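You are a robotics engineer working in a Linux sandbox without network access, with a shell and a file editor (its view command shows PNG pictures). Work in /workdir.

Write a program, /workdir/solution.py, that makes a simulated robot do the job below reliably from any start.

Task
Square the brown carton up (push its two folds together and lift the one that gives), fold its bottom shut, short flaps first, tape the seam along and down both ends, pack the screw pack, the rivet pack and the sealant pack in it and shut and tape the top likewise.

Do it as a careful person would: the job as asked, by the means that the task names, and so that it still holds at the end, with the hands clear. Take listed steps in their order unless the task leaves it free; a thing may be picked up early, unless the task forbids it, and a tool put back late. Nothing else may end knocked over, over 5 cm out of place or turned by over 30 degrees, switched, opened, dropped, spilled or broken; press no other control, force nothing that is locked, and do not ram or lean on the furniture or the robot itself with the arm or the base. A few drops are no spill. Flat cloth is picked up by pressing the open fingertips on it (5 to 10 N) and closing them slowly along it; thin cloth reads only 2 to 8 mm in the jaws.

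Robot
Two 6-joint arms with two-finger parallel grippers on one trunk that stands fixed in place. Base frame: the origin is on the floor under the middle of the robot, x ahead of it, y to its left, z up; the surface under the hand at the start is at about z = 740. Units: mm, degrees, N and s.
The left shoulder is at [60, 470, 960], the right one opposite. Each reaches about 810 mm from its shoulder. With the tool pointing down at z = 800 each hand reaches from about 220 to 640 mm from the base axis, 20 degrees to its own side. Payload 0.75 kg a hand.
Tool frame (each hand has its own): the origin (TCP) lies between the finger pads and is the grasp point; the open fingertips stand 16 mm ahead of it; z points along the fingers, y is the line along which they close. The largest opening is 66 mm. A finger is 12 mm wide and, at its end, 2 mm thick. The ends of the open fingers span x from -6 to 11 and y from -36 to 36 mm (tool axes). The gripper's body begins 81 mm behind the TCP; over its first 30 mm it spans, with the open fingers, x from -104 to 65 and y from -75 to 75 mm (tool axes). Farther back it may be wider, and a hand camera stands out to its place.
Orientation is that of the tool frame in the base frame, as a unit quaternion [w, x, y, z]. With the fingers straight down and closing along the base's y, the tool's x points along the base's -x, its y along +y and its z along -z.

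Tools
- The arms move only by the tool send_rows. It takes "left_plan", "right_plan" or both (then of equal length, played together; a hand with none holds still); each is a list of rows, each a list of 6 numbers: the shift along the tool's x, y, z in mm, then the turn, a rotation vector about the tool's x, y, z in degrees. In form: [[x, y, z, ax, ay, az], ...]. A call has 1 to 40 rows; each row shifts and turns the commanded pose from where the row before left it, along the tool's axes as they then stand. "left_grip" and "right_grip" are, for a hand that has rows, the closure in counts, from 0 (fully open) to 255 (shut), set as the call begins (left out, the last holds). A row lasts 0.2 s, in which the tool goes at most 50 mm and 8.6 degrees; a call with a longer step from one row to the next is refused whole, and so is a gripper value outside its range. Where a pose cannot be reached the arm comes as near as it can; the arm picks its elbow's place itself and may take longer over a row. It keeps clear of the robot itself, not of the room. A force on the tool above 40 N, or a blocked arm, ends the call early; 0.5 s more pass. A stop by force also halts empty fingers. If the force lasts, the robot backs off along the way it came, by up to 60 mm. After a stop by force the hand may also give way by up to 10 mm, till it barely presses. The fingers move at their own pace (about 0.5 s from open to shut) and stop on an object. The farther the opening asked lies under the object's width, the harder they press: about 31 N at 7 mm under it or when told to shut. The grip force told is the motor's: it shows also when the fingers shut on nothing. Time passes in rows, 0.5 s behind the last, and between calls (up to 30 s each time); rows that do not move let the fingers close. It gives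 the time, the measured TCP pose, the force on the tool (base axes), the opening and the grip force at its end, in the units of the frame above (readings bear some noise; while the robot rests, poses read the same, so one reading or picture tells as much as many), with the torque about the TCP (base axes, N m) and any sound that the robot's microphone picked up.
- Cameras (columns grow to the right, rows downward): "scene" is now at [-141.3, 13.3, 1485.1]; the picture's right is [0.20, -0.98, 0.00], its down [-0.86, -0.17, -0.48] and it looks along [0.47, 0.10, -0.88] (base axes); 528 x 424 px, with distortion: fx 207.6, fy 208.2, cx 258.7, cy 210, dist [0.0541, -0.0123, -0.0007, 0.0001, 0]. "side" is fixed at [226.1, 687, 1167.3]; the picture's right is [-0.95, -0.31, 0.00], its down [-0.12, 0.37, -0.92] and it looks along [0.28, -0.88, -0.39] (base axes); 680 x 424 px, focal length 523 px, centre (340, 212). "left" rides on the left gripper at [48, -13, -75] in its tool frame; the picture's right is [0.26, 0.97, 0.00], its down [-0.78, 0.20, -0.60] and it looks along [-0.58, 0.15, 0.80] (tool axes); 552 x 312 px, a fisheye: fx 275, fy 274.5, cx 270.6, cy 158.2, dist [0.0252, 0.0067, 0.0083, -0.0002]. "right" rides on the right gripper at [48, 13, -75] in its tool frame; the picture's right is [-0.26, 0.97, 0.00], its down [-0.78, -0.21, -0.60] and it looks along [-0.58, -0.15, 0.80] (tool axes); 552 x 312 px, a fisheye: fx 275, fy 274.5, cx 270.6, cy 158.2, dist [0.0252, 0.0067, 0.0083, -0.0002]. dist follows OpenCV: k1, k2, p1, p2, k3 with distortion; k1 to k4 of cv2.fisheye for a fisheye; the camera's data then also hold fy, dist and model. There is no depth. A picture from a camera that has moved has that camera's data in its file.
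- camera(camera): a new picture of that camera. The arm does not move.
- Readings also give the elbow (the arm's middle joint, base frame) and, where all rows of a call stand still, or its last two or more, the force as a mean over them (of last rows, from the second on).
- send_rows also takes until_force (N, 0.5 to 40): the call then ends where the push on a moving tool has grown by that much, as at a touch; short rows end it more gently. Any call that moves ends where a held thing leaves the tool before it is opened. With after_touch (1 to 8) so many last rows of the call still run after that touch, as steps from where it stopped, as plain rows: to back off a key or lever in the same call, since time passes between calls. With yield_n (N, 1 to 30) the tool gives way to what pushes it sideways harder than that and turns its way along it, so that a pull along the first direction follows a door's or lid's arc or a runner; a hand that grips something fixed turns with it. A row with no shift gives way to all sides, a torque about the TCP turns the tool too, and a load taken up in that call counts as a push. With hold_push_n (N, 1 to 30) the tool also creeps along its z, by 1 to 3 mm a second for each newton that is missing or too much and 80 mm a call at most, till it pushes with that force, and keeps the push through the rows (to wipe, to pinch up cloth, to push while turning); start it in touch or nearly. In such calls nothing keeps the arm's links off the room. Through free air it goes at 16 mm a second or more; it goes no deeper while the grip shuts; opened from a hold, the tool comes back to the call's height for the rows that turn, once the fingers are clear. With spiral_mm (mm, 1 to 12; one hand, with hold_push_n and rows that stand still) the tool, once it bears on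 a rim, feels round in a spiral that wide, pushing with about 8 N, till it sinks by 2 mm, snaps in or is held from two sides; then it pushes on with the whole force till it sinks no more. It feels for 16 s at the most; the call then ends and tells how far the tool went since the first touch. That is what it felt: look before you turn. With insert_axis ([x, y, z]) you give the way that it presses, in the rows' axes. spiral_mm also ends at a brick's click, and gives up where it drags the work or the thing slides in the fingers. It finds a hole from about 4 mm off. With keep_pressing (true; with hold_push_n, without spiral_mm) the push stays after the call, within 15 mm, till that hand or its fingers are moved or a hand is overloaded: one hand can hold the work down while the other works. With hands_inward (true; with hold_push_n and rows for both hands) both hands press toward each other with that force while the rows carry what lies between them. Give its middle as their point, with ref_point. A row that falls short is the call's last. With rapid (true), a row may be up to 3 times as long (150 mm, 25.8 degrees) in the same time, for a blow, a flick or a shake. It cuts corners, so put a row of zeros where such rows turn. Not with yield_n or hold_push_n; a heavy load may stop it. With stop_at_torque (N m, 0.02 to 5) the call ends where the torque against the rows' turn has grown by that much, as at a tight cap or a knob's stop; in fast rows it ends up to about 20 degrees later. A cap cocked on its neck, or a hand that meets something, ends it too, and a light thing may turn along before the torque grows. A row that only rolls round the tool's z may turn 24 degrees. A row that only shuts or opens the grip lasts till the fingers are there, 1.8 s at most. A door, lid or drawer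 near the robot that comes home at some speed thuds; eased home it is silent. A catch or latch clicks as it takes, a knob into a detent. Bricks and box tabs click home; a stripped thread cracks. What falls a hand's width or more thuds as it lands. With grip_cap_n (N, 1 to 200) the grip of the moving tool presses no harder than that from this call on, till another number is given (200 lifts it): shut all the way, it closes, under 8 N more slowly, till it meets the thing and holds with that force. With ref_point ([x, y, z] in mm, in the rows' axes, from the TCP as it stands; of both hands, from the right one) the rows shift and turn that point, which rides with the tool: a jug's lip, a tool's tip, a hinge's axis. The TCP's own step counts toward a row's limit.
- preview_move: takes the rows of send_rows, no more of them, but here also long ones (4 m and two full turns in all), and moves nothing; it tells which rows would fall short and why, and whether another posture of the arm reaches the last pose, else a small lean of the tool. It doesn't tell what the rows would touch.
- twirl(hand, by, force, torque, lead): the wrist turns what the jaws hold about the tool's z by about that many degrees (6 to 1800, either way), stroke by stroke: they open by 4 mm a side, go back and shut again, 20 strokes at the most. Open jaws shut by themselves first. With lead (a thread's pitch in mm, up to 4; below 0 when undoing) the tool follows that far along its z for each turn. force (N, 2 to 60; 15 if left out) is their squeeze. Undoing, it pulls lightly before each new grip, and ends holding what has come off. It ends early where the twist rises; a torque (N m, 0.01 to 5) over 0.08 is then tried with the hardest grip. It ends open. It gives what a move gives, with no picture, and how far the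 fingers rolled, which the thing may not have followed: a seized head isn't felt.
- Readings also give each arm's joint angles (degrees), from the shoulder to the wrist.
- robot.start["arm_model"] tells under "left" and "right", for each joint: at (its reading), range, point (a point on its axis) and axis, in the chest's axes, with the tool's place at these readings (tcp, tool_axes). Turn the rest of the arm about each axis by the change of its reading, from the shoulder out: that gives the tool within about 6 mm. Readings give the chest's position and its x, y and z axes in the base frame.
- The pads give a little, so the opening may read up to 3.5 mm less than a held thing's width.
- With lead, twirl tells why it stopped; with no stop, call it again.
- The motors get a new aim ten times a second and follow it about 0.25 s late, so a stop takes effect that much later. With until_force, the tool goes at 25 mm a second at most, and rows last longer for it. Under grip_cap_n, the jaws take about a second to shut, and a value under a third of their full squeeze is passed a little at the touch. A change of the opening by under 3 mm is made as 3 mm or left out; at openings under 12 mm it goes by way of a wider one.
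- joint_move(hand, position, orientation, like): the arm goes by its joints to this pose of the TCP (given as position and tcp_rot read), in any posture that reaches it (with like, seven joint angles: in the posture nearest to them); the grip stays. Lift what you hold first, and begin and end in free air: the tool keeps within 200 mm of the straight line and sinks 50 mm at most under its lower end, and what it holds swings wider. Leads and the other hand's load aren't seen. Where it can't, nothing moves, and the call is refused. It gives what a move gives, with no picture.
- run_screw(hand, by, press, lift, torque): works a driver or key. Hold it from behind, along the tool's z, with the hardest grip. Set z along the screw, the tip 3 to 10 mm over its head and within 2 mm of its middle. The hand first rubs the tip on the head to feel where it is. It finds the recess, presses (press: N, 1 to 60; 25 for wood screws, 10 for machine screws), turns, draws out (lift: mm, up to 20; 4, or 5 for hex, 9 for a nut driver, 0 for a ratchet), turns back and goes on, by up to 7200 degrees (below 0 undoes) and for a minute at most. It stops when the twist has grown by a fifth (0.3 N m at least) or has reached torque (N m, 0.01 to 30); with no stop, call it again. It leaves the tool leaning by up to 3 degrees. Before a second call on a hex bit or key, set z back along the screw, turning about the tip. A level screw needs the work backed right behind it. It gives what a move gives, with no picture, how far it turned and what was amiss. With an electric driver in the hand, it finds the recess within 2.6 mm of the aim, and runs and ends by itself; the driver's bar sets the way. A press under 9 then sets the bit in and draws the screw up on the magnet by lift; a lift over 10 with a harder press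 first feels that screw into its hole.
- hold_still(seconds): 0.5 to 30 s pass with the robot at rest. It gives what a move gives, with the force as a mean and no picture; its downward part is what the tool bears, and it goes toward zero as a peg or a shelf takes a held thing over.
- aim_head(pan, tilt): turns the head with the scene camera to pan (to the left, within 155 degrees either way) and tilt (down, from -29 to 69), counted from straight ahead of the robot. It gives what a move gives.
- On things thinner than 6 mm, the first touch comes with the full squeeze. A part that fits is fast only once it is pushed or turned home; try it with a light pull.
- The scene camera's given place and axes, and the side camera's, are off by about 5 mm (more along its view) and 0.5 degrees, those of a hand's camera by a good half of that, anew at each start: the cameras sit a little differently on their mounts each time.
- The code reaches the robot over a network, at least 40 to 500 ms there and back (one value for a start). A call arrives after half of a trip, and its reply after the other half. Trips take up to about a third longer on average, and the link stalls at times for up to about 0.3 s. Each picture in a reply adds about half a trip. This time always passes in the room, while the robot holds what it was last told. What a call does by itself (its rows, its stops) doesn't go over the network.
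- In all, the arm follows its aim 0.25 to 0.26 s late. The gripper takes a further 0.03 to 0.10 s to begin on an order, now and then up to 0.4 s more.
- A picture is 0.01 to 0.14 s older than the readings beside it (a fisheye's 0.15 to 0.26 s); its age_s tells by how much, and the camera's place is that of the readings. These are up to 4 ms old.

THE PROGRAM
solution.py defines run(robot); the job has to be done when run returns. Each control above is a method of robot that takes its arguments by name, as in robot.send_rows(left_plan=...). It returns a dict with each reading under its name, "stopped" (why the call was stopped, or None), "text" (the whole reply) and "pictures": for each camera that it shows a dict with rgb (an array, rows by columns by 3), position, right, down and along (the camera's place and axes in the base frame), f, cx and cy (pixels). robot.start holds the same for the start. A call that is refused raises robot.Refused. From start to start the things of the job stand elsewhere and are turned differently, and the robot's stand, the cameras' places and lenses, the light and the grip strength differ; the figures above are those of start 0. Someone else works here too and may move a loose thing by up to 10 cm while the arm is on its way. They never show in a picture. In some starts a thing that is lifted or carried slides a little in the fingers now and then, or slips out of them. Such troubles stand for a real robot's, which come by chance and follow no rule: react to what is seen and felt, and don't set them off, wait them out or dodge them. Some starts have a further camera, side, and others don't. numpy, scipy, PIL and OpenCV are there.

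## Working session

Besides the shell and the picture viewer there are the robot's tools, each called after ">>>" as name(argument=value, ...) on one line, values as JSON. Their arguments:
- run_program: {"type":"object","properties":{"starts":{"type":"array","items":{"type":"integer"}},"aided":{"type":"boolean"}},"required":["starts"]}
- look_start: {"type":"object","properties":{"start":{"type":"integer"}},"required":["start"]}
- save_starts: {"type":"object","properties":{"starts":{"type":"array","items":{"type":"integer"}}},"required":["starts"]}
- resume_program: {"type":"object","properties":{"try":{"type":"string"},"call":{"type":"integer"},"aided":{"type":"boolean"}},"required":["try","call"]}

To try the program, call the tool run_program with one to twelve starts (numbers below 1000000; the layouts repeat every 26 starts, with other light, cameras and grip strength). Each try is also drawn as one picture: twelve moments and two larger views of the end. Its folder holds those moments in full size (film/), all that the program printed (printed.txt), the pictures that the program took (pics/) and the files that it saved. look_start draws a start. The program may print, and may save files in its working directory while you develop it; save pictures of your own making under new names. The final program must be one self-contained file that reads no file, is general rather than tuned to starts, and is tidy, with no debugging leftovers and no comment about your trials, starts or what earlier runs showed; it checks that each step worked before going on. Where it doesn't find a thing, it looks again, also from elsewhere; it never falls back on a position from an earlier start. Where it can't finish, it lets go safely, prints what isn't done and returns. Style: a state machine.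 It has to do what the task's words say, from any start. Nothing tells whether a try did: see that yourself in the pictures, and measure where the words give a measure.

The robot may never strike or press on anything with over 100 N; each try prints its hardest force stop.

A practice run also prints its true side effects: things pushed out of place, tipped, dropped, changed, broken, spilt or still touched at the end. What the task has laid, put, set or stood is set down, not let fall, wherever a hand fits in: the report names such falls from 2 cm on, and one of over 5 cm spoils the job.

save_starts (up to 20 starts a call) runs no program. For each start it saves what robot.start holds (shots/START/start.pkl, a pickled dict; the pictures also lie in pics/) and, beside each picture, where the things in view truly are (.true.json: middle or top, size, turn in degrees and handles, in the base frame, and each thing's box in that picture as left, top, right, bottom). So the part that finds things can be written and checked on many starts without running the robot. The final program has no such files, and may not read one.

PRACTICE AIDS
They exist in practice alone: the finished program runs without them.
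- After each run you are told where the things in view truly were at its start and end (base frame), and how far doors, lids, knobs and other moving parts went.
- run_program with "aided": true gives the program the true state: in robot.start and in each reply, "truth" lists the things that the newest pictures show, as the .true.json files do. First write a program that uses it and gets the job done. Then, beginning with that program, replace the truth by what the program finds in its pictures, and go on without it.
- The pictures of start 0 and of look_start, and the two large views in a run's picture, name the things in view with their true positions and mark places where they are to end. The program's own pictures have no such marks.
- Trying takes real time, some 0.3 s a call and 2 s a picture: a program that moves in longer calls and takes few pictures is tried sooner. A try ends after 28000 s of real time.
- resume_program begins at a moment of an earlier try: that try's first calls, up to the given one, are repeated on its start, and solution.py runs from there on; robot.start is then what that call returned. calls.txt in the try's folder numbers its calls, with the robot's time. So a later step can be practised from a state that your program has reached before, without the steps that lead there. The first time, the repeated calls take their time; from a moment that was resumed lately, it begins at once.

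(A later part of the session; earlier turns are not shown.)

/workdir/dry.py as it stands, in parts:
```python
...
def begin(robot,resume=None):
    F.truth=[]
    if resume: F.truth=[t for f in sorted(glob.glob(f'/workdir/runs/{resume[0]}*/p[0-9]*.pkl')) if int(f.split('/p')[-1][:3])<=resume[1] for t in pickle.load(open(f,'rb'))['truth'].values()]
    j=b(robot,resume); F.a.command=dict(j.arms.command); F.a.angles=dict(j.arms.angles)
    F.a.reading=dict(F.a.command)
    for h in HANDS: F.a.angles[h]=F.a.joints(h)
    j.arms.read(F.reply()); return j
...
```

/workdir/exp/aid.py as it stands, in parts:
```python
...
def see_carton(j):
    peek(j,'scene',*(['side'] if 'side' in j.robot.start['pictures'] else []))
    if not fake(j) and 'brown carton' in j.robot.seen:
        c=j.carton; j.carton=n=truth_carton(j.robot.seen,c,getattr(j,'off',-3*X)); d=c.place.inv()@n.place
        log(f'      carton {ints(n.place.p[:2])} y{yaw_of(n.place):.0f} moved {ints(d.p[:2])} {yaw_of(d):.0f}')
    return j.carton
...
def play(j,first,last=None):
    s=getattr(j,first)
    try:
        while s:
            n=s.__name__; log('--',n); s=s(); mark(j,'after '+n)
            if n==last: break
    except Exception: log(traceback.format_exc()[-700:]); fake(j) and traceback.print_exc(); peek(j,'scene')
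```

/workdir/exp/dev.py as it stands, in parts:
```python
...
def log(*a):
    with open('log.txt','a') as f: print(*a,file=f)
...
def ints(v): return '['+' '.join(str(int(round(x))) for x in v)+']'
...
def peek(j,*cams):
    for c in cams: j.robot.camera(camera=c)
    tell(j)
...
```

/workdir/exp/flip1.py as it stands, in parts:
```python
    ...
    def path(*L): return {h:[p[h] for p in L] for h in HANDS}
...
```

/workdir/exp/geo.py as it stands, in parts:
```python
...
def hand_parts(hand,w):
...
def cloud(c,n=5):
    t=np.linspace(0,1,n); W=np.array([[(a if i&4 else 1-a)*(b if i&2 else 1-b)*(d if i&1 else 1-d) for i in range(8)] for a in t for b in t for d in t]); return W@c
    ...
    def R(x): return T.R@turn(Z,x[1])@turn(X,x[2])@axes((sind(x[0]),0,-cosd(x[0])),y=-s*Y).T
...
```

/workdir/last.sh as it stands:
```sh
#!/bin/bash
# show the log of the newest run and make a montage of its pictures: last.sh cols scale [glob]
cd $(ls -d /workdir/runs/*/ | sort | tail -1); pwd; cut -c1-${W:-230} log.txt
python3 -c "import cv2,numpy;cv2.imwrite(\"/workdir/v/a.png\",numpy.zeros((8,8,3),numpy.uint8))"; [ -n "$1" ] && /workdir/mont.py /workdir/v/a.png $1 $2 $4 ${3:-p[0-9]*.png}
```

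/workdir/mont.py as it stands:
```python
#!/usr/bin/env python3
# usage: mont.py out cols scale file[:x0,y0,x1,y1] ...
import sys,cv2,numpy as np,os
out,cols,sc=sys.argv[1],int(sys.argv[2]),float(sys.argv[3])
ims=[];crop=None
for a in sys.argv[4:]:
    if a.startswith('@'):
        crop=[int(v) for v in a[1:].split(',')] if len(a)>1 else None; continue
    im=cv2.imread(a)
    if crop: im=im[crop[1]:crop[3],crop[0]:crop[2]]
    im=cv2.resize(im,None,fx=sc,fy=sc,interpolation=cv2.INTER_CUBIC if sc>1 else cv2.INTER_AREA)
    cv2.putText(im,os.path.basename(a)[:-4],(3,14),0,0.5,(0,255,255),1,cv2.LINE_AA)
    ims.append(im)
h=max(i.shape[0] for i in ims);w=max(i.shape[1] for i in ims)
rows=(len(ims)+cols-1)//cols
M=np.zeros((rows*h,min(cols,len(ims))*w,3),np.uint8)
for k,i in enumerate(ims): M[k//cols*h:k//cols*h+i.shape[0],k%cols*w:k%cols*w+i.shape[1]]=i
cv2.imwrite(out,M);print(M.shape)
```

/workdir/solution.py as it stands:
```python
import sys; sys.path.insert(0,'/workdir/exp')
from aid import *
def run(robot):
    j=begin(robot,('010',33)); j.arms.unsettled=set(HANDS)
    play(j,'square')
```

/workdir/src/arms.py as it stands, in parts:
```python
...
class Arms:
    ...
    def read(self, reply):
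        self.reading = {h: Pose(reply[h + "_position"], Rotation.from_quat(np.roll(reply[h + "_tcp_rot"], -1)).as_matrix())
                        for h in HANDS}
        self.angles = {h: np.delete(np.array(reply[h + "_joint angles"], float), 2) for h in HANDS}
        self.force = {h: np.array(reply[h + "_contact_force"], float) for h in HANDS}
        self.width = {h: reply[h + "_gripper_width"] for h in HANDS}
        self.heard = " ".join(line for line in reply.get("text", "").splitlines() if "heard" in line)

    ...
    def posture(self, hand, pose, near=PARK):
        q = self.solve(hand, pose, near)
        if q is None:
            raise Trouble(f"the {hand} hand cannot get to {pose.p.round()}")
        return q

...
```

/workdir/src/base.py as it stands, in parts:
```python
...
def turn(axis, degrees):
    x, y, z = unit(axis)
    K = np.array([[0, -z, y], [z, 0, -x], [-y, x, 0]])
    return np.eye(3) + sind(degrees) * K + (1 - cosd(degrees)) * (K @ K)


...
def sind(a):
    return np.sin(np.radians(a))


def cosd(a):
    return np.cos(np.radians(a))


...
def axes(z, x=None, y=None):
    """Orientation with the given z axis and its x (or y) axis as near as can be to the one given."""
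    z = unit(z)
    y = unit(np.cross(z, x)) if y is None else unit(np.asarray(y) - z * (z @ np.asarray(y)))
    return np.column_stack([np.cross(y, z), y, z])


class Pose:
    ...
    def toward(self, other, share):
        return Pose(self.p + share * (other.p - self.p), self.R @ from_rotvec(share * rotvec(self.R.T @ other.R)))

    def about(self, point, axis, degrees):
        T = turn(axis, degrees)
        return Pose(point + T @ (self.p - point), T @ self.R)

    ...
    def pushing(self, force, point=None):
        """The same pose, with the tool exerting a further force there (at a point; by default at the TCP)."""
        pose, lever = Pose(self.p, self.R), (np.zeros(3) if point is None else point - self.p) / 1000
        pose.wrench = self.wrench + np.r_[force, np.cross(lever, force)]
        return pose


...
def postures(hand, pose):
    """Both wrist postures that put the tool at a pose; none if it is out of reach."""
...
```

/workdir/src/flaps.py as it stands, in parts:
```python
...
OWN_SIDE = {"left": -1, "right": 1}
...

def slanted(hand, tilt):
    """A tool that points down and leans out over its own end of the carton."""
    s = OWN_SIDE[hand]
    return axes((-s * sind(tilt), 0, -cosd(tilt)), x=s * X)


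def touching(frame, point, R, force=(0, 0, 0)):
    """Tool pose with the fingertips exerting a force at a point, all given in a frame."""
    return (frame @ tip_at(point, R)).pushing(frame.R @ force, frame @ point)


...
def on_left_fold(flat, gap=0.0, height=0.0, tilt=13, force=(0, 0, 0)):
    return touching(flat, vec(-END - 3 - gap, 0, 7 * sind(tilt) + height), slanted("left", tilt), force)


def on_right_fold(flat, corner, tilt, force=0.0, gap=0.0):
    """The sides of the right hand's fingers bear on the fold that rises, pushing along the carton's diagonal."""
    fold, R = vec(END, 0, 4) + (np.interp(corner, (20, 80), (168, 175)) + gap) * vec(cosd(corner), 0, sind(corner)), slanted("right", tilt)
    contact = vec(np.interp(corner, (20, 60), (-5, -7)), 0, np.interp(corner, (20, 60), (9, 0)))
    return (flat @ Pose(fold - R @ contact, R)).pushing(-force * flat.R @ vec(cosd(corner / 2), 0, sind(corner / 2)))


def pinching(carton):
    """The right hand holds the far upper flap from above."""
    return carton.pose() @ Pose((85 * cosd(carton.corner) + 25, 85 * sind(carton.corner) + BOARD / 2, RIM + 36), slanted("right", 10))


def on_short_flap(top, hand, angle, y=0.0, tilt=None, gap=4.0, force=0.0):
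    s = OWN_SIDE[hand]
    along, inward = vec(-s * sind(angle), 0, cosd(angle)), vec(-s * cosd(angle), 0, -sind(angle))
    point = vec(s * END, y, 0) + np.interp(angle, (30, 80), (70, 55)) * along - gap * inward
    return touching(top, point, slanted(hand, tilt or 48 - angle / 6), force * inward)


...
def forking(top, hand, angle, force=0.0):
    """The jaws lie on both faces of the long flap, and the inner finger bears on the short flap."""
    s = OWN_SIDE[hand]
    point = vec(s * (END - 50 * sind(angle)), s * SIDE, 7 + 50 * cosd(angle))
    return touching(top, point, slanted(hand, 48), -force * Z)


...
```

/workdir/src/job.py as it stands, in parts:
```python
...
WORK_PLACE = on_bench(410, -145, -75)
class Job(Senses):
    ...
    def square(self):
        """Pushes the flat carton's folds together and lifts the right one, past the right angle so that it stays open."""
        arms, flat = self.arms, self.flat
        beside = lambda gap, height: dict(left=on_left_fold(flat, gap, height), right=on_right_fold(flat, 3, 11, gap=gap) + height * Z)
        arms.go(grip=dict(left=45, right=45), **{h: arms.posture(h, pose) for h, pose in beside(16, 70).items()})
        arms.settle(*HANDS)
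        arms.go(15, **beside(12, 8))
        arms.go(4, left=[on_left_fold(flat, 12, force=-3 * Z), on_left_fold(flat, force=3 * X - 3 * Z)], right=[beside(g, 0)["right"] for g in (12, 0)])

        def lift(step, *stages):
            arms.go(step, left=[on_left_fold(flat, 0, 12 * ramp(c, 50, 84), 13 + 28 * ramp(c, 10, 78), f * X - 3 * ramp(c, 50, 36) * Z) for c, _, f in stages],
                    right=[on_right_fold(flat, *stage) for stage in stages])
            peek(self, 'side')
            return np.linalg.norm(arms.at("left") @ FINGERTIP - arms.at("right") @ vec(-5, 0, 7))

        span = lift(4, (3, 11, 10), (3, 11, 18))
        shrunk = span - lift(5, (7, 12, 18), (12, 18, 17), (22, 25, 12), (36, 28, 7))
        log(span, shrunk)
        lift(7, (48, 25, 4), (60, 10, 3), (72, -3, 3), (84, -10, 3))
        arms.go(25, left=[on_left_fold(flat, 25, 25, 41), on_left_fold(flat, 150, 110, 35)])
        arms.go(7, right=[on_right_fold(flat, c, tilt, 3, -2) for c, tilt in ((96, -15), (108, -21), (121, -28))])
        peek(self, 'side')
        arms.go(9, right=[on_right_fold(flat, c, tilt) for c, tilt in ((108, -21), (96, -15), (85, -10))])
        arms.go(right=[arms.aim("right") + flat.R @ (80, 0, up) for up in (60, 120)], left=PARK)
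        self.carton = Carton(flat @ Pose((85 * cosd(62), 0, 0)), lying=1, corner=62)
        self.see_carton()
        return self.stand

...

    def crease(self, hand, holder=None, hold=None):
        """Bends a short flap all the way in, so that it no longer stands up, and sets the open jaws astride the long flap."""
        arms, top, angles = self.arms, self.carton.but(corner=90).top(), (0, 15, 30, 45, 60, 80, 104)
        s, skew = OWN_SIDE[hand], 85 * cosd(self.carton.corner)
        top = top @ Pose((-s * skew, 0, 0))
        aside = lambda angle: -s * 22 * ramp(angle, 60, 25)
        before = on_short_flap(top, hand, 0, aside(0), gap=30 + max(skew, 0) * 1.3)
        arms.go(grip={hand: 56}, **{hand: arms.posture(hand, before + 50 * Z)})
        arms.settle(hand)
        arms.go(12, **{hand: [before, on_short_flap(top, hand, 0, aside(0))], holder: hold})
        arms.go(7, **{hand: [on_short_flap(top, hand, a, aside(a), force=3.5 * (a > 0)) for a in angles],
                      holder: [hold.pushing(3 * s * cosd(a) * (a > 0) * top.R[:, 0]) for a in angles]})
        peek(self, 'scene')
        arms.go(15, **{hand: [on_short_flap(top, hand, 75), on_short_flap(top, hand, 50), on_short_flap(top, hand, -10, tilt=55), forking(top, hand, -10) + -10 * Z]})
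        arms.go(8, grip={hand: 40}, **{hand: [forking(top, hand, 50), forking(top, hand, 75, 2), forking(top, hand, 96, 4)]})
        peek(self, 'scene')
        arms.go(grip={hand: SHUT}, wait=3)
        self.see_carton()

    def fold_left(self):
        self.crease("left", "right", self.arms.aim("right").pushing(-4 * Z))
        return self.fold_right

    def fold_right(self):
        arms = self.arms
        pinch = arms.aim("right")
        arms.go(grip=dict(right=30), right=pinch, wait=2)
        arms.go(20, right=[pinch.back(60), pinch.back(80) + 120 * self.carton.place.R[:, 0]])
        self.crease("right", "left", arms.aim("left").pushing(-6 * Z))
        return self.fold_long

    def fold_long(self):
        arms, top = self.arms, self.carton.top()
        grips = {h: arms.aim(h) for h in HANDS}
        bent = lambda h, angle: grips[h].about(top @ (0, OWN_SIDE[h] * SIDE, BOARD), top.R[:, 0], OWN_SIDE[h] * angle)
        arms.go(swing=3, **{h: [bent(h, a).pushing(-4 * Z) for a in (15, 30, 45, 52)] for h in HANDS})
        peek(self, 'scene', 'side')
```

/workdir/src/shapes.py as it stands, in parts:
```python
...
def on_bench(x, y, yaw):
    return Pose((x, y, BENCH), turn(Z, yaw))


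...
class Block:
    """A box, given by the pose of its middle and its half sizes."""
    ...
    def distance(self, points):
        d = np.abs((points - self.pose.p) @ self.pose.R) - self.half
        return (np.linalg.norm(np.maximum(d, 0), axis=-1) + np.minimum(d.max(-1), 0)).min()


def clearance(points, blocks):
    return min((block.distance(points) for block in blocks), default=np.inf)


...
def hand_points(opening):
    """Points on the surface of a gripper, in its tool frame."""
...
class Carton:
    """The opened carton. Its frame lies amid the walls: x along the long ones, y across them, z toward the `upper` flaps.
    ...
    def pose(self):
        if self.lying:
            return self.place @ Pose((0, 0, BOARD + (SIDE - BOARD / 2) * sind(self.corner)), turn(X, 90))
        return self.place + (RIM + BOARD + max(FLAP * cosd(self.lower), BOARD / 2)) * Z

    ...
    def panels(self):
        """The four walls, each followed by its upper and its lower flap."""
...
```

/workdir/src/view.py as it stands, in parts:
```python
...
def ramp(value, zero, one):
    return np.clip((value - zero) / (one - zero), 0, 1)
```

```bash
cd /workdir && python3 - <<'E'
import sys; sys.path.insert(0,'exp')
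from geo import *
for x,y,yaw in ((410,-145,-75),(400,-145,-85),(410,-145,-65)):
  top=Carton(on_bench(x,y,yaw)).top(); print(x,y,yaw)
  for h in HANDS:
    s=OWN_SIDE[h]; G=forking(top,h,96)
    for a in (0,25,45,52):
        T=G.about(top@(0,s*SIDE,BOARD),top.R[:,0],s*a); print(' ',h,a,[ints(q) for q in postures(h,T)])
E
```

```text
410 -145 -75
  left 0 ['[64 27 88 26 19 -33]', '[64 27 88 -154 -19 147]']
  left 25 ['[56 31 84 60 36 -49]', '[56 31 84 -120 -36 131]']
  left 45 ['[52 37 80 75 49 -49]', '[52 37 80 -105 -49 131]']
  left 52 ['[51 39 79 79 53 -48]', '[51 39 79 -101 -53 132]']
  right 0 ['[14 36 73 49 78 -105]', '[14 36 73 -131 -78 75]']
  right 25 ['[14 26 93 62 58 -136]', '[14 26 93 -118 -58 44]']
  right 45 ['[14 23 106 83 49 -171]', '[14 23 106 -97 -49 9]']
  right 52 ['[14 22 109 92 49 175]', '[14 22 109 -88 -49 -5]']
400 -145 -85
  left 0 ['[59 26 89 46 27 -61]', '[59 26 89 -134 -27 119]']
  left 25 ['[53 33 81 60 47 -57]', '[53 33 81 -120 -47 123]']
  left 45 ['[49 39 75 70 61 -50]', '[49 39 75 -110 -61 130]']
  left 52 ['[48 42 73 74 65 -48]', '[48 42 73 -106 -65 132]']
  right 0 ['[13 27 89 53 67 -105]', '[13 27 89 -127 -67 75]']
  right 25 ['[14 18 106 68 48 -137]', '[14 18 106 -112 -48 43]']
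  right 45 ['[15 15 118 95 41 -177]', '[15 15 118 -85 -41 3]']
  right 52 ['[16 16 121 107 41 167]', '[16 16 121 -73 -41 -13]']
410 -145 -65
  left 0 ['[69 30 84 -8 19 10]', '[69 30 84 172 -19 -170]']
  left 25 ['[61 31 85 54 24 -35]', '[61 31 85 -126 -24 145]']
  left 45 ['[56 34 85 81 36 -48]', '[56 34 85 -99 -36 132]']
  left 52 ['[55 36 85 87 41 -49]', '[55 36 85 -93 -41 131]']
  right 0 ['[16 45 57 47 89 -104]', '[16 45 57 -133 -89 76]']
  right 25 ['[15 33 81 58 67 -136]', '[15 33 81 -122 -67 44]']
  right 45 ['[14 29 95 75 58 -167]', '[14 29 95 -105 -58 13]']
  right 52 ['[14 28 98 83 57 -179]', '[14 28 98 -97 -57 1]']
```

```bash
cd /workdir && python3 - <<'E'
import sys; sys.path.insert(0,'exp')
from geo import *
for lower in (0,90):
  c=Carton(on_bench(415,-145,-77),upper=(96,96,0,0),lower=lower); top=c.top()
  for h,roll in (('left',0),('right',0),('right',180)):
   for tilt in (48,54,60,64):
    s=OWN_SIDE[h]; G=touching(top,vec(s*72,s*SIDE,2),slanted(h,tilt)@turn(Z,roll))
    P=c.panels(); fl=P[7 if h=='left' else 10]
    d=min((round(fl.distance(G@cloud(v,7))),n) for n,v in hand_parts(h,4).items() if n[:3] not in('tip','fin'))
    T=G.about(top@(0,s*SIDE,BOARD),top.R[:,0],s*52)
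    tb=Block(Pose((-300,0,800)),(500,900,33)); t=min((round(tb.distance(T@cloud(v,5))),n) for n,v in hand_parts(h,4).items())
    print(lower,h,roll,tilt,d,t,[ints(postures(h,U)[0]) for U in (G,T)])
E
```

```text
0 left 0 48 (2, 'rail') (140, 'tip+') ['[62 28 87 32 21 -41]', '[49 40 77 77 56 -47]']
0 left 0 54 (11, 'rail') (130, 'eye') ['[61 27 92 58 15 -67]', '[50 38 84 87 51 -56]']
0 left 0 60 (19, 'rail') (118, 'eye') ['[61 27 97 100 14 -108]', '[51 36 89 98 48 -66]']
0 left 0 64 (24, 'rail') (110, 'eye') ['[61 27 99 122 17 -130]', '[52 35 93 106 46 -73]']
0 right 0 48 (2, 'rail') (240, 'rail') ['[14 35 74 50 77 -104]', '[14 22 110 94 47 175]']
0 right 0 54 (11, 'rail') (245, 'rail') ['[12 37 75 56 78 -108]', '[12 25 107 92 55 175]']
0 right 0 60 (19, 'rail') (251, 'rail') ['[11 38 76 61 80 -112]', '[10 29 103 90 62 176]']
0 right 0 64 (24, 'rail') (255, 'rail') ['[10 39 77 65 82 -115]', '[9 31 100 89 67 176]']
0 right 180 48 (6, 'eye') (243, 'rail') ['[13 36 74 50 77 75]', '[13 23 109 94 48 -5]']
0 right 180 54 (5, 'eye') (248, 'rail') ['[12 37 75 56 78 71]', '[11 26 106 92 55 -5]']
0 right 180 60 (3, 'eye') (254, 'rail') ['[10 39 76 61 80 67]', '[10 30 102 90 62 -4]']
0 right 180 64 (5, 'eye') (258, 'rail') ['[10 40 77 65 81 64]', '[9 32 99 89 67 -4]']
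90 left 0 48 (2, 'rail') (95, 'eye') ['[62 36 91 61 13 -71]', '[49 49 78 84 55 -59]']
90 left 0 54 (11, 'rail') (83, 'eye') ['[61 36 95 108 13 -118]', '[50 47 84 95 52 -69]']
90 left 0 60 (19, 'rail') (71, 'eye') ['[61 37 99 135 20 -145]', '[51 46 89 106 50 -79]']
90 left 0 64 (24, 'rail') (63, 'eye') ['[61 38 100 144 25 -154]', '[52 46 92 114 50 -86]']
90 right 0 48 (2, 'rail') (202, 'd405') ['[14 43 78 52 70 -113]', '[14 34 111 105 50 158]']
90 right 0 54 (11, 'rail') (206, 'd405') ['[12 45 78 58 72 -118]', '[12 37 107 100 56 161]']
90 right 0 60 (19, 'rail') (212, 'd405') ['[11 47 78 64 75 -122]', '[10 40 103 96 63 163]']
90 right 0 64 (24, 'rail') (216, 'd405') ['[10 48 78 67 77 -124]', '[9 43 99 94 67 164]']
90 right 180 48 (6, 'eye') (220, 'rail') ['[13 43 78 52 70 66]', '[13 35 110 104 50 -22]']
90 right 180 54 (5, 'eye') (228, 'rail') ['[12 45 78 58 72 62]', '[11 38 106 100 56 -19]']
90 right 180 60 (3, 'eye') (236, 'rail') ['[10 47 78 63 75 58]', '[10 41 101 96 63 -17]']
90 right 180 64 (5, 'eye') (242, 'rail') ['[10 49 78 67 77 55]', '[9 44 98 93 67 -15]']
```

```bash
cd /workdir && python3 - <<'E'
s=open('src/flaps.py').read()
s=s.replace('''def slanted(hand, tilt):
    """A tool that points down and leans out over its own end of the carton."""
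    s = OWN_SIDE[hand]
    return axes((-s * sind(tilt), 0, -cosd(tilt)), x=s * X)''','''def slanted(hand, tilt, camera_side=-X):
    """A tool that points down and leans out over its own end of the carton."""
    return axes((-OWN_SIDE[hand] * sind(tilt), 0, -cosd(tilt)), x=camera_side)''')
s=s.replace('slanted("right", tilt)','slanted("right", tilt, X)').replace('slanted("right", 10)','slanted("right", 10, X)')
s=s.replace("(END - 50 * sind(angle)), s * SIDE, 7 + 50 * cosd(angle))","(END - 45 * sind(angle)), s * SIDE, 7 + 45 * cosd(angle))").replace("slanted(hand, 48)","slanted(hand, 50)")
open('src/flaps.py','w').write(s)
E
./dry.py
```

```text
dry ok, time 103
```

>>> resume_program(try="010_start75", call=33, aided=true)

```text
start 75: the program ran to its end; ended at 112 s after 21 calls; force stops 0; side effects: none; picture: runs/057_start75/film.png
truly, at the start (base frame, mm): brown carton middle [426.0, -145.0, 742.0], turned -90.0 degrees; screw pack middle [327.0, 110.0, 760.0], turned -103.0 degrees; brown carton inside top [382.0, -145.0, 828.0], turned -90.0 degrees; rivet pack middle [467.0, 156.0, 758.0], turned -95.0 degrees; sealant pack middle [556.0, 111.0, 757.0], turned -10.0 degrees; brown carton left wall middle [426.0, -110.0, 749.0], turned to 2.0 degrees (shut 90.0, open 0.0); brown carton left bottom flap middle [336.0, -110.0, 749.0], turned to 0.0 degrees (shut 90.0, open 0.0); brown carton front bottom flap middle [333.0, -145.0, 742.0], turned to 0.0 degrees (shut 90.0, open 0.0); brown carton back wall middle [427.0, -315.0, 752.0], turned to 178.0 degrees (shut 90.0, open 0.0); brown carton back bottom flap middle [334.0, -315.0, 752.0], turned to 0.0 degrees (shut 90.0, open 0.0); brown carton left top flap middle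 [516.0, -109.0, 749.0], turned to 0.0 degrees (shut 90.0, open 0.0); brown carton front top flap middle [520.0, -144.0, 742.0], turned to 0.0 degrees (shut 90.0, open 0.0); brown carton right bottom flap middle [338.0, -350.0, 745.0], turned to -0.0 degrees (shut 90.0, open 0.0); brown carton right wall middle [428.0, -350.0, 745.0], turned to 2.0 degrees (shut 90.0, open 0.0); brown carton back top flap middle [521.0, -314.0, 752.0], turned to 0.0 degrees (shut 90.0, open 0.0); brown carton right top flap middle [517.0, -349.0, 745.0], turned to -0.0 degrees (shut 90.0, open 0.0)
truly, at the end (base frame, mm): brown carton middle [432.0, -51.0, 742.0], turned -94.0 degrees; screw pack middle [327.0, 110.0, 760.0], turned -103.0 degrees; brown carton inside top [388.0, -49.0, 828.0], turned -94.0 degrees; rivet pack middle [467.0, 156.0, 758.0], turned -95.0 degrees; sealant pack middle [560.0, 134.0, 757.0], turned -4.0 degrees; brown carton back bottom flap middle [329.0, -201.0, 813.0], turned to 0.1 degrees (shut 90.0, open 0.0); brown carton right bottom flap middle [330.0, -244.0, 775.0], turned to -0.0 degrees (shut 90.0, open 0.0); brown carton back wall middle [422.0, -207.0, 813.0], turned to 156.7 degrees (shut 90.0, open 0.0); brown carton right wall middle [420.0, -250.0, 776.0], turned to 23.3 degrees (shut 90.0, open 0.0); brown carton front bottom flap middle [338.0, -46.0, 742.0], turned to 0.1 degrees (shut 90.0, open 0.0); brown carton left bottom flap middle [345.0, -3.0, 779.0], turned to 0.1 degrees (shut 90.0, open 0.0); brown carton back top flap middle [516.0, -213.0, 813.0], turned to 0.1 degrees (shut 90.0, open 0.0); brown carton right top flap middle [509.0, -255.0, 776.0], turned to 0.4 degrees (shut 90.0, open 0.0); brown carton left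 wall middle [435.0, -9.0, 779.0], turned to 23.3 degrees (shut 90.0, open 0.0); brown carton front top flap middle [526.0, -57.0, 742.0], turned to 0.4 degrees (shut 90.0, open 0.0); brown carton left top flap middle [525.0, -15.0, 779.0], turned to 0.7 degrees (shut 90.0, open 0.0)
truly, parts that move: brown carton left wall turns from 90 (shut) to 0 (open) degrees: 2 at the start, 2 to 84.8 on the way, 23.3 at the end; brown carton left bottom flap turns from 90 (shut) to 0 (open) degrees: 0 at the start, 0 to 0.1 on the way, 0.1 at the end; brown carton front bottom flap turns from 90 (shut) to 0 (open) degrees: 0 at the start, 0 to 0.2 on the way, 0.1 at the end; brown carton back wall turns from 90 (shut) to 0 (open) degrees: 178 at the start, 95.2 to 178 on the way, 156.7 at the end; brown carton back bottom flap turns from 90 (shut) to 0 (open) degrees: 0 at the start, 0 to 0.1 on the way, 0.1 at the end; brown carton left top flap turns from 90 (shut) to 0 (open) degrees: 0 at the start, -0.3 to 0.7 on the way, 0.7 at the end; brown carton front top flap turns from 90 (shut) to 0 (open) degrees: 0 at the start, 0 to 0.7 on the way, 0.4 at the end; brown carton right bottom flap turns from 90 (shut) to 0 (open) degrees: -0 at the start, -0 to -0 on the way, -0 at the end
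```

```bash
cd /workdir && ./last.sh | sed 's/\[gun[^]]*\]//' | tail -n +13
```

```text
#43 t90 L[423 -10 767] e[1 2 -4] a0 F[6 -3 -7] w45 R[424 -295 923] e[1 -3 4] a1 F[-6 -7 12] w46
   truth@44: [carton 425 -143 749 y-89 t4] lw=85 rw=85
#45 t93 L[421 134 872] e[-1 -2 3] a1 F[5 -4 -3] w45
#46 t97 R[420 -183 889] e[-3 1 -7] a1 F[-5 -6 0] w45
   truth@47: [carton 432 -51 742 y-94 t0] lw=23 rw=23
#48 t101 R[425 -291 918] e[1 -2 -2] a1 F[6 4 -1] w45
#49 t106 L[372 474 1175] e[-2 4 0] a2 F[1 -1 -1] w45 R[422 -371 1039] e[-2 -1 -1] a1 F[0 1 -2] w45
   truth@50: [carton 432 -51 742 y-94 t0] lw=23  rw=23
      carton [424 -129] y-94 moved [-56 1] -4
== checkpoint 51 after square
-- stand
#52 t110 R[250 -220 923] e[1 0 -1] a1 F[1 3 -2] w45
#53 t112 R[249 -222 849] e[0 0 0] a0 F[0 -1 1] w45 right hand out of reach, : row 6 (row 6: the arm would meet the robot's body; short by 12.0 mm and 0.0 degrees)
Traceback (most recent call last):
  File "/workdir/exp/aid.py", line 24, in play
    n=s.__name__; log('--',n); s=s(); mark(j,'after '+n)
                                 ~^^
  File "/workdir/src/job.py", line 44, in stand
    arms.go(15, right=[before, pitched(30) + 15 * Z, held])
    ~~~~~~~^^^^^^^^^^^^^^^^^^^^^^^^^^^^^^^^^^^^^^^^^^^^^^^^
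  File "/workdir/src/arms.py", line 134, in go
    raise Trouble("an arm was stopped on its way")
dev.Trouble: an arm was stopped on its way

   truth@54: [carton 432 -51 742 y-94 t0] lw=23 rw=23
```

```bash
cd /workdir
python3 - <<'E'
s=open('src/flaps.py').read()
a=s.index('def pinching'); b=s.index('def on_short_flap')
s=s[:a]+'''def pinching(carton, hand):
    """A hand holds its long flap from above."""
    s, (x, height, tilt) = OWN_SIDE[hand], dict(left=(-72, 52, 42), right=(25, 36, 10))[hand]
    point = s * vec(85 * cosd(carton.corner), 85 * sind(carton.corner) + BOARD / 2, 0) + (x, 0, RIM + height)
    return carton.pose() @ Pose(point, slanted(hand, tilt, s * X))


'''+s[b:]
open('src/flaps.py','w').write(s)
s=open('src/job.py').read()
s=s.replace("on_left_fold(flat, 0, 12 * ramp(c, 50, 84), 13 + 28 * ramp(c, 10, 78), f * X - 3 * ramp(c, 50, 36) * Z)","on_left_fold(flat, tilt=13 + 26 * ramp(c, 30, 80), force=f * X - 3 * Z)")
a=s.index('        lift(7, (48'); b=s.index('    def crease')
s=s[:a]+'''        arc = ((36, 28), (48, 25), (60, 10), (72, -3), (85, -10))
        lift(8, *[(c, tilt, 3) for c, tilt in arc[1:]], *[(c, tilt, 1) for c, tilt in arc[-2::-1]], (22, 25, 0))
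        arms.go(25, left=[on_left_fold(flat, 10, 30), on_left_fold(flat, 20, 120)], right=[on_right_fold(flat, 22, 25, gap=15) + up * Z for up in (10, 120)])
        arms.go(42, left=PARK, right=PARK)
        self.carton = Carton(flat @ Pose((85 * cosd(25), 0, 0)), lying=1, corner=25)
        self.see_carton()
        return self.stand

    def stand(self):
        """Takes the lying carton by the upper one of its bottom flaps and stands it up, bottom uppermost."""
        arms, lying = self.arms, self.carton
        pinch, inward = pinching(lying, "right"), lying.place.R[:, 1]
        scoop = [pinch.about(pinch.p, lying.place.R[:, 0], -pitch) + lying.place.R @ (-15, depth, up)
                 for pitch, depth, up in ((48, -62, 110), (48, -62, 12), (45, -28, 12), (25, 0, 32), (15, 12, 65))]
        arms.go(42, grip=dict(right=50), right=arms.posture("right", scoop[0], vec(70, 0, 140, -100, 60, 50)))
        arms.go(12, right=scoop[1]); peek(self, 'side')
        arms.go(12, right=scoop[2:]); peek(self, 'side')
        arms.go(grip=dict(right=SHUT), wait=3)
        peek(self, 'side')
        corner = lying.corner + 10
        self.carton = Carton(WORK_PLACE @ Pose((85 * cosd(corner) - 15, 0, 0)), corner=corner)
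        end = pinching(self.carton, "right")
        way = {r: scoop[-1].toward(end, (r - 15) / 75) for r in (28, 45, 68, 90)}
        arms.go(15, 5, right=[pose + (BENCH + 221 * sind(r) + 170 * sind(corner + 10) * cosd(r) + 15 - pose.p[2]) * Z for r, pose in way.items()])
        arms.go(5, right=end)
        self.see_carton()
        return self.overfold

    def overfold(self):
        """Shifts the long walls past the right angle, so that the carton stays nearly square."""
        arms, carton = self.arms, self.carton
        pinch = pinching(carton, "left")
        arms.go(42, grip=dict(left=50), left=arms.posture("left", pinch + 75 * Z))
        arms.go(15, left=pinch)
        arms.go(grip=dict(left=SHUT), wait=3); peek(self, 'side')
        shapes = [Carton(WORK_PLACE @ Pose((x, 0, up)), corner=corner) for corner, x, up in
                  ((60, 30, 5), (80, 10, 5), (100, 5, 5), (115, 15, 5), (130, 28, 5), (110, 12, 5), (90, 0, 5), (80, 0, 0))]
        for part in (shapes[:2], shapes[2:5], shapes[5:]):
          arms.go(8, **{h: [pinching(shape, h) for shape in part] for h in HANDS}); peek(self, 'side')
        self.carton = shapes[-1]
        self.see_carton()
        return self.fold_right

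'''+s[b:]
a=s.index('    def fold_left'); b=s.index('    def fold_long')
s=s[:a]+'''    def fold_right(self):
        self.crease("right", "left", 22)
        return self.fold_left

    def fold_left(self):
        self.crease("left", "right", 0)
        return self.fold_long

'''+s[b:]
s=s.replace("def crease(self, hand, holder=None, hold=None):","def crease(self, hand, holder, off_middle):").replace("-s * 22 *","-s * off_middle *")
s=s.replace('''        arms.go(grip={hand: 56}, **{hand: arms.posture(hand, before + 50 * Z)})
''','''        pinch, hold = arms.aim(hand), arms.aim(holder).pushing(-5 * Z)
        arms.go(grip={hand: 30}, wait=2, **{hand: pinch, holder: hold})
        arms.go(20, **{hand: pinch + 85 * Z})
        arms.go(grip={hand: 56}, **{hand: arms.posture(hand, before + 50 * Z)})
''')
open('src/job.py','w').write(s)
E
./dry.py
```

```text
t67 !! arms gap 3 rail/rail
t70 !! arms gap 15 rail/rail
dry ok, time 120
```

```bash
cd /workdir && sed -i 's/left=(-72, 52, 42)/left=(-85, 56, 48)/' src/flaps.py && sed -i 's/(130, 28, 5)/(128, 28, 5)/' src/job.py && ./dry.py
```

```text
dry ok, time 119
```

>>> resume_program(try="010_start75", call=33, aided=true)

```text
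start 75: the program ran to its end; ended at 110 s after 19 calls; force stops 0; side effects: none; picture: runs/058_start75/film.png
truly, at the start (base frame, mm): brown carton middle [426.0, -145.0, 742.0], turned -90.0 degrees; screw pack middle [327.0, 110.0, 760.0], turned -103.0 degrees; brown carton inside top [382.0, -145.0, 828.0], turned -90.0 degrees; rivet pack middle [467.0, 156.0, 758.0], turned -95.0 degrees; sealant pack middle [556.0, 111.0, 757.0], turned -10.0 degrees; brown carton left wall middle [426.0, -110.0, 749.0], turned to 2.0 degrees (shut 90.0, open 0.0); brown carton left bottom flap middle [336.0, -110.0, 749.0], turned to 0.0 degrees (shut 90.0, open 0.0); brown carton front bottom flap middle [333.0, -145.0, 742.0], turned to 0.0 degrees (shut 90.0, open 0.0); brown carton back wall middle [427.0, -315.0, 752.0], turned to 178.0 degrees (shut 90.0, open 0.0); brown carton back bottom flap middle [334.0, -315.0, 752.0], turned to 0.0 degrees (shut 90.0, open 0.0); brown carton left top flap middle [516.0, -109.0, 749.0], turned to 0.0 degrees (shut 90.0, open 0.0); brown carton front top flap middle [520.0, -144.0, 742.0], turned to 0.0 degrees (shut 90.0, open 0.0); brown carton right bottom flap middle [338.0, -350.0, 745.0], turned to -0.0 degrees (shut 90.0, open 0.0); brown carton right wall middle [428.0, -350.0, 745.0], turned to 2.0 degrees (shut 90.0, open 0.0); brown carton back top flap middle [521.0, -314.0, 752.0], turned to 0.0 degrees (shut 90.0, open 0.0); brown carton right top flap middle [517.0, -349.0, 745.0], turned to -0.0 degrees (shut 90.0, open 0.0)
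truly, at the end (base frame, mm): brown carton middle [429.0, -142.0, 742.0], turned -90.0 degrees; screw pack middle [327.0, 110.0, 760.0], turned -103.0 degrees; brown carton inside top [384.0, -142.0, 828.0], turned -90.0 degrees; rivet pack middle [467.0, 156.0, 758.0], turned -95.0 degrees; sealant pack middle [556.0, 111.0, 757.0], turned -10.0 degrees; brown carton back bottom flap middle [335.0, -302.0, 805.0], turned to 0.0 degrees (shut 90.0, open 0.0); brown carton right bottom flap middle [339.0, -343.0, 771.0], turned to -0.0 degrees (shut 90.0, open 0.0); brown carton back wall middle [429.0, -302.0, 805.0], turned to 159.7 degrees (shut 90.0, open 0.0); brown carton right wall middle [429.0, -343.0, 771.0], turned to 20.3 degrees (shut 90.0, open 0.0); brown carton front bottom flap middle [335.0, -142.0, 742.0], turned to 0.2 degrees (shut 90.0, open 0.0); brown carton left bottom flap middle [339.0, -101.0, 775.0], turned to 0.0 degrees (shut 90.0, open 0.0); brown carton back top flap middle [523.0, -302.0, 805.0], turned to 0.0 degrees (shut 90.0, open 0.0); brown carton left wall middle [429.0, -101.0, 775.0], turned to 20.3 degrees (shut 90.0, open 0.0); brown carton front top flap middle [523.0, -142.0, 742.0], turned to 0.3 degrees (shut 90.0, open 0.0); red tape gun middle [446.0, -568.0, 769.0], turned 16.0 degrees; brown carton left top flap middle [519.0, -101.0, 775.0], turned to 0.0 degrees (shut 90.0, open 0.0)
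truly, parts that move: brown carton left wall turns from 90 (shut) to 0 (open) degrees: 2 at the start, 2 to 34.5 on the way, 20.3 at the end; brown carton left bottom flap turns from 90 (shut) to 0 (open) degrees: 0 at the start, 0 to 0 on the way, 0 at the end; brown carton front bottom flap turns from 90 (shut) to 0 (open) degrees: 0 at the start, 0 to 0.2 on the way, 0.2 at the end; brown carton back wall turns from 90 (shut) to 0 (open) degrees: 178 at the start, 145.5 to 178 on the way, 159.7 at the end; brown carton back bottom flap turns from 90 (shut) to 0 (open) degrees: 0 at the start, 0 to 0 on the way, 0 at the end; brown carton left top flap turns from 90 (shut) to 0 (open) degrees: 0 at the start, 0 to 0 on the way, 0 at the end; brown carton front top flap turns from 90 (shut) to 0 (open) degrees: 0 at the start, 0 to 0.3 on the way, 0.3 at the end; brown carton right bottom flap turns from 90 (shut) to 0 (open) degrees: -0 at the start, -0 to -0 on the way, -0 at the end
```

```bash
cd /workdir && ./last.sh | sed 's/\[gun[^]]*\]//' | tail -n +13
```

```text
#44 t96 L[429 -15 757] e[7 5 -1] a1 F[-7 9 4] w45 R[423 -431 811] e[-1 0 -2] a0 F[-1 1 1] w45
   truth@45: [carton 429 -142 742 y-90 t0] lw=20  rw=20
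#46 t98 L[421 -1 875] e[-2 -1 -3] a0 F[0 0 -3] w45 R[424 -446 939] e[0 -1 1] a0 F[1 -1 -4] w45
#47 t102 L[370 473 1173] e[-4 3 -2] a2 F[4 0 4] w45 R[371 -470 1176] e[-3 0 1] a1 F[0 0 -2] w45
   truth@48: [carton 429 -142 742 y-90 t0]  rw=20
      carton [426 -222] y-90 moved [-1 3] -0
== checkpoint 49 after square
-- stand
#50 t108 R[282 -315 915] e[1 -3 0] a1 F[4 2 1] w50
#51 t110 R[281 -313 833] e[0 0 0] a0 F[0 1 3] w50 right hand out of reach, : row 8 (row 8: the arm would meet the robot's body; short by 8.0 mm and 0.0 degrees)
Traceback (most recent call last):
  File "/workdir/exp/aid.py", line 24, in play
    n=s.__name__; log('--',n); s=s(); mark(j,'after '+n)
                                 ~^^
  File "/workdir/src/job.py", line 42, in stand
    arms.go(12, right=scoop[1]); peek(self, 'side')
    ~~~~~~~^^^^^^^^^^^^^^^^^^^^
  File "/workdir/src/arms.py", line 134, in go
    raise Trouble("an arm was stopped on its way")
dev.Trouble: an arm was stopped on its way

   truth@52: [carton 429 -142 742 y-90 t0] lw=20  rw=20
```

```bash
cd /workdir && python3 - <<'E'
s=open('src/shapes.py').read()
s=s.replace('''def clearance(points''','''ROBOT_TABLE = Block(Pose((-300, 0, 733)), (500, 900, 100))


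def clearance(points''')
open('src/shapes.py','w').write(s)
s=open('src/job.py').read()
a=s.index('        pinch, inward = pinching(lying'); b=s.index('        arms.go(42, grip=dict(right=50)')
s=s[:a]+'''        pinch = pinching(lying, "right")
        for steep in (45, 52, 60, 68):
            scoop = [pinch.about(pinch.p, lying.place.R[:, 0], -pitch) + lying.place.R @ (-15, depth, up) for pitch, depth, up in
                     ((steep, -60, 110), (steep, steep / 2 - 84, 12), (steep - 4, steep / 2 - 54, 14), (30, 0, 42), (18, 12, 80))]
            if min(clearance(pose @ hand_points(50), [ROBOT_TABLE]) for pose in scoop[:3]) > 22:
                break
        log(steep, [clearance(pose @ hand_points(50), [ROBOT_TABLE]).round() for pose in scoop])
'''+s[b:]
s=s.replace("(r - 15) / 75) for r in (28,","(r - 18) / 72) for r in (30,").replace("cosd(25), 0, 0)), lying=1, corner=25","cosd(22), 0, 0)), lying=1, corner=22")
open('src/job.py','w').write(s)
E
cat > solution.py <<'E'
import sys; sys.path.insert(0,'/workdir/exp')
from aid import *
def run(robot):
    j=begin(robot,('058',49))
    play(j,'stand')
E
./dry.py; head -3 /tmp/dry/log.txt
```

```text
dry ok, time 88
-- stand
68 [np.float64(85.0), np.float64(25.0), np.float64(42.0), np.float64(26.0), np.float64(46.0)]
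#50 t4 R[281 -312 915] e[-2 0 1] a1 F[0 0 0] w50 
```

>>> resume_program(try="058_start75", call=49, aided=true)

```text
start 75: the program ran to its end; ended at 163 s after 28 calls; force stops 0; side effects: none; picture: runs/059_start75/film.png
truly, at the start (base frame, mm): brown carton middle [426.0, -145.0, 742.0], turned -90.0 degrees; screw pack middle [327.0, 110.0, 760.0], turned -103.0 degrees; brown carton inside top [382.0, -145.0, 828.0], turned -90.0 degrees; rivet pack middle [467.0, 156.0, 758.0], turned -95.0 degrees; sealant pack middle [556.0, 111.0, 757.0], turned -10.0 degrees; brown carton left wall middle [426.0, -110.0, 749.0], turned to 2.0 degrees (shut 90.0, open 0.0); brown carton left bottom flap middle [336.0, -110.0, 749.0], turned to 0.0 degrees (shut 90.0, open 0.0); brown carton front bottom flap middle [333.0, -145.0, 742.0], turned to 0.0 degrees (shut 90.0, open 0.0); brown carton back wall middle [427.0, -315.0, 752.0], turned to 178.0 degrees (shut 90.0, open 0.0); brown carton back bottom flap middle [334.0, -315.0, 752.0], turned to 0.0 degrees (shut 90.0, open 0.0); brown carton left top flap middle [516.0, -109.0, 749.0], turned to 0.0 degrees (shut 90.0, open 0.0); brown carton front top flap middle [520.0, -144.0, 742.0], turned to 0.0 degrees (shut 90.0, open 0.0); brown carton right bottom flap middle [338.0, -350.0, 745.0], turned to -0.0 degrees (shut 90.0, open 0.0); brown carton right wall middle [428.0, -350.0, 745.0], turned to 2.0 degrees (shut 90.0, open 0.0); brown carton back top flap middle [521.0, -314.0, 752.0], turned to 0.0 degrees (shut 90.0, open 0.0); brown carton right top flap middle [517.0, -349.0, 745.0], turned to -0.0 degrees (shut 90.0, open 0.0)
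truly, at the end (base frame, mm): brown carton middle [510.0, 34.0, 769.0], turned -75.0 degrees; screw pack middle [327.0, 110.0, 760.0], turned -103.0 degrees; brown carton inside top [470.0, 4.0, 853.0], turned -75.0 degrees; rivet pack middle [467.0, 156.0, 758.0], turned -95.0 degrees; sealant pack middle [539.0, 140.0, 757.0], turned 10.0 degrees; brown carton back wall middle [553.0, -132.0, 772.0], turned to 168.0 degrees (shut 90.0, open 0.0); brown carton left bottom flap middle [415.0, 42.0, 796.0], turned to 0.1 degrees (shut 90.0, open 0.0); brown carton back bottom flap middle [462.0, -156.0, 773.0], turned to -4.6 degrees (shut 90.0, open 0.0); brown carton back top flap middle [644.0, -109.0, 774.0], turned to -1.0 degrees (shut 90.0, open 0.0); brown carton front bottom flap middle [419.0, 10.0, 767.0], turned to 0.6 degrees (shut 90.0, open 0.0); brown carton right wall middle [561.0, -163.0, 743.0], turned to 12.0 degrees (shut 90.0, open 0.0); brown carton left wall middle [502.0, 64.0, 797.0], turned to 12.0 degrees (shut 90.0, open 0.0); brown carton right top flap middle [648.0, -140.0, 745.0], turned to 0.7 degrees (shut 90.0, open 0.0); brown carton right bottom flap middle [474.0, -185.0, 742.0], turned to 1.1 degrees (shut 90.0, open 0.0); brown carton left top flap middle [589.0, 87.0, 800.0], turned to -1.0 degrees (shut 90.0, open 0.0); brown carton front top flap middle [601.0, 57.0, 771.0], turned to 1.1 degrees (shut 90.0, open 0.0)
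truly, parts that move: brown carton left wall turns from 90 (shut) to 0 (open) degrees: 2 at the start, 2 to 34.5 on the way, 12 at the end; brown carton left bottom flap turns from 90 (shut) to 0 (open) degrees: 0 at the start, 0 to 0.1 on the way, 0.1 at the end; brown carton front bottom flap turns from 90 (shut) to 0 (open) degrees: 0 at the start, 0 to 0.6 on the way, 0.6 at the end; brown carton back wall turns from 90 (shut) to 0 (open) degrees: 178 at the start, 145.5 to 178 on the way, 168 at the end; brown carton back bottom flap turns from 90 (shut) to 0 (open) degrees: 0 at the start, -17.5 to 0 on the way, -4.6 at the end; brown carton left top flap turns from 90 (shut) to 0 (open) degrees: 0 at the start, -2.6 to 0 on the way, -1 at the end; brown carton front top flap turns from 90 (shut) to 0 (open) degrees: 0 at the start, 0 to 3.1 on the way, 1.1 at the end; brown carton right bottom flap turns from 90 (shut) to 0 (open) degrees: -0 at the start, -0 to 1.1 on the way, 1.1 at the end
```

```bash
cd /workdir && ./last.sh | sed 's/\[gun[^]]*\]//'
```

```text
/workdir/runs/059_start75
-- stand
68 [np.float64(85.0), np.float64(25.0), np.float64(42.0), np.float64(26.0), np.float64(46.0)]
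#50 t107 R[283 -313 913] e[0 -2 -2] a1 F[3 2 0] w50
#51 t110 R[294 -315 814] e[0 -4 -2] a1 F[0 1 1] w50
   truth@52: [carton 429 -142 742 y-90 t0] lw=20  rw=20
#53 t117 R[356 -314 882] e[0 -3 -2] a1 F[2 1 2] w50
   truth@54: [carton 459 -140 756 y-82 t7] lw=29  rw=29
#55 t118 R[355 -314 881] e[0 -3 -3] a1 F[2 1 1] w3
   truth@56: Kbf=-5 [carton 459 -140 766 y-83 t11] lw=28  rw=28
#57 t124 R[494 -284 981] e[0 1 5] a1 F[-7 -2 5] w6
#58 t126 R[494 -284 961] e[0 1 2] a1 F[-2 0 6] w8
   truth@59: Kbf=-15 [carton 516 -89 844 y-77 t47]
      carton [537 -171] y-77 moved [-1 116] -2
== checkpoint 60 after stand
-- overfold
#61 t131 L[496 -6 1053] e[2 0 -1] a1 F[-9 6 -3] w50
#62 t132 L[495 -7 980] e[1 -1 1] a1 F[1 -1 2] w50
#63 t134 L[495 -7 978] e[1 0 -2] a0 F[-3 2 1] w0
   truth@64: Kbf=-16 [carton 516 -89 843 y-77 t47]
#65 t141 L[309 -77 991] e[4 4 7] a1 F[-4 6 -2] w0 R[509 -176 962] e[4 -5 -2] a1 F[-6 -6 0] w8
   truth@66: Kbf=-15 [carton 538 17 843 y-79 t48] ftf=3
#67 t145 L[339 -158 981] e[-4 1 -3] a1 F[-5 10 -1] w0 R[481 -132 959] e[5 -5 -5] a1 F[8 5 2] w8
   truth@68: Kbf=-16 [carton 513 60 840 y-79 t46] ftf=3 ltf=-3
#69 t148 L[300 -73 981] e[-1 -2 1] a1 F[4 -7 -1] w0 R[503 -159 955] e[0 3 -4] a1 F[9 7 3] w8
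   truth@70: Kbf=-17 [carton 524 36 838 y-76 t45] ftf=3
   truth@71: Kbf=-17 [carton 524 36 838 y-76 t45] ftf=3
      carton [546 -45] y-76 moved [-61 157] -1
== checkpoint 72 after overfold
-- fold_right
#73 t151 L[298 -70 975] e[-4 1 -4] a0 F[2 -5 1] w0 R[502 -162 952] e[0 0 -8] a1 F[6 4 1] w30
#74 t153 R[504 -164 1038] e[2 -3 -7] a1 F[-9 -6 -4] w30
#75 t159 R[574 -237 1045] e[3 -1 -7] a1 F[-12 -2 -2] w56
#76 t163 L[298 -69 974] e[-3 2 -5] a0 F[0 -2 0] w0 R[538 -105 994] e[0 -1 -7] a1 F[-10 -5 -2] w56
p,**k); o=f"#{P.n} t{P.clock:.0f}"
                           ~~~~~^^^^^^^^^^
  File "/workdir/src/arms.py", line 107, in move
    lines, ends = self.plan({h: p if isinstance(p, list) else [p] for h, p in paths.items()}, step, swing, trim or {})
                  ~~~~~~~~~^^^^^^^^^^^^^^^^^^^^^^^^^^^^^^^^^^^^^^^^^^^^^^^^^^^^^^^^^^^^^^^^^^^^^^^^^^^^^^^^^^^^^^^^^^^
  File "/workdir/src/arms.py", line 95, in plan
    for h, rows in self.leg(now, goals, step, swing).items():
                   ~~~~~~~~^^^^^^^^^^^^^^^^^^^^^^^^^
  File "/workdir/src/arms.py", line 77, in leg
    raise Trouble(f"the {h} hand cannot get to {goal.p.round()}")
dev.Trouble: the right hand cannot get to [539. -53. 983.]

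   truth@77: Kbf=-5 [carton 510 34 769 y-75 t12] lw=12 rw=12
```

```bash
cd /workdir && ./mont.py v/a.png 2 0.8 runs/059*/p052_side.png runs/059*/p054_side.png runs/059*/p056_side.png runs/059*/p064_side.png; cut -c1-220 runs/026*/log.txt | sed 's/\[gun[^]]*\]//' | sed -n 4,22p
```

```text
(678, 1088, 3)
#74 t130 R[351 -248 945] e[-3 -1 -1] a1 F[-1 0 -5] w36.1
   truth@75: [carton 415 -166 763 y-91 t10] lw=60 rw=60
#76 t132 R[351 -248 946] e[-2 -1 -0] a0 F[0 1 -1] w2.7
   truth@77: [carton 406 -170 774 y-92 t14] lw=62 rw=62
#78 t134 R[378 -250 1001] e[-3 -1 -6] a1 F[0 1 -5] w2.7
   truth@79: [carton 394 -190 815 y-91 t25] lw=69 rw=69
#80 t136 R[410 -251 1033] e[-5 -1 -2] a0 F[-4 -3 -2] w2.7
   truth@81: [carton 365 -187 853 y-92 t45] lw=69 rw=69
#82 t138 R[453 -252 1022] e[-5 -1 -0] a0 F[-6 -2 -3] w2.7
   truth@83: [carton 338 -185 879 y-92 t69] lw=69 rw=69
#84 t140 R[489 -254 976] e[-3 -2 0] a0 F[-7 -3 -2] w2.7
   truth@85: [carton 335 -186 879 y-92 t87] lw=69 rw=69
#86 t142 R[493 -252 967] e[2 0 9] a1 F[4 1 10] w2.7
   truth@87: [carton 337 -183 877 y-92 t90] lw=68 rw=68
== checkpoint 88 
#89 t145 R[493 -253 967] e[2 0 9] a1 F[-2 -1 -1] w29.6
#90 t146 R[489 -254 1074] e[-3 -2 4] a0 F[-8 -4 -4] w29.6
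   truth@91: [carton 337 -183 876 y-92 t90] lw=68 rw=68
== checkpoint 92 
```

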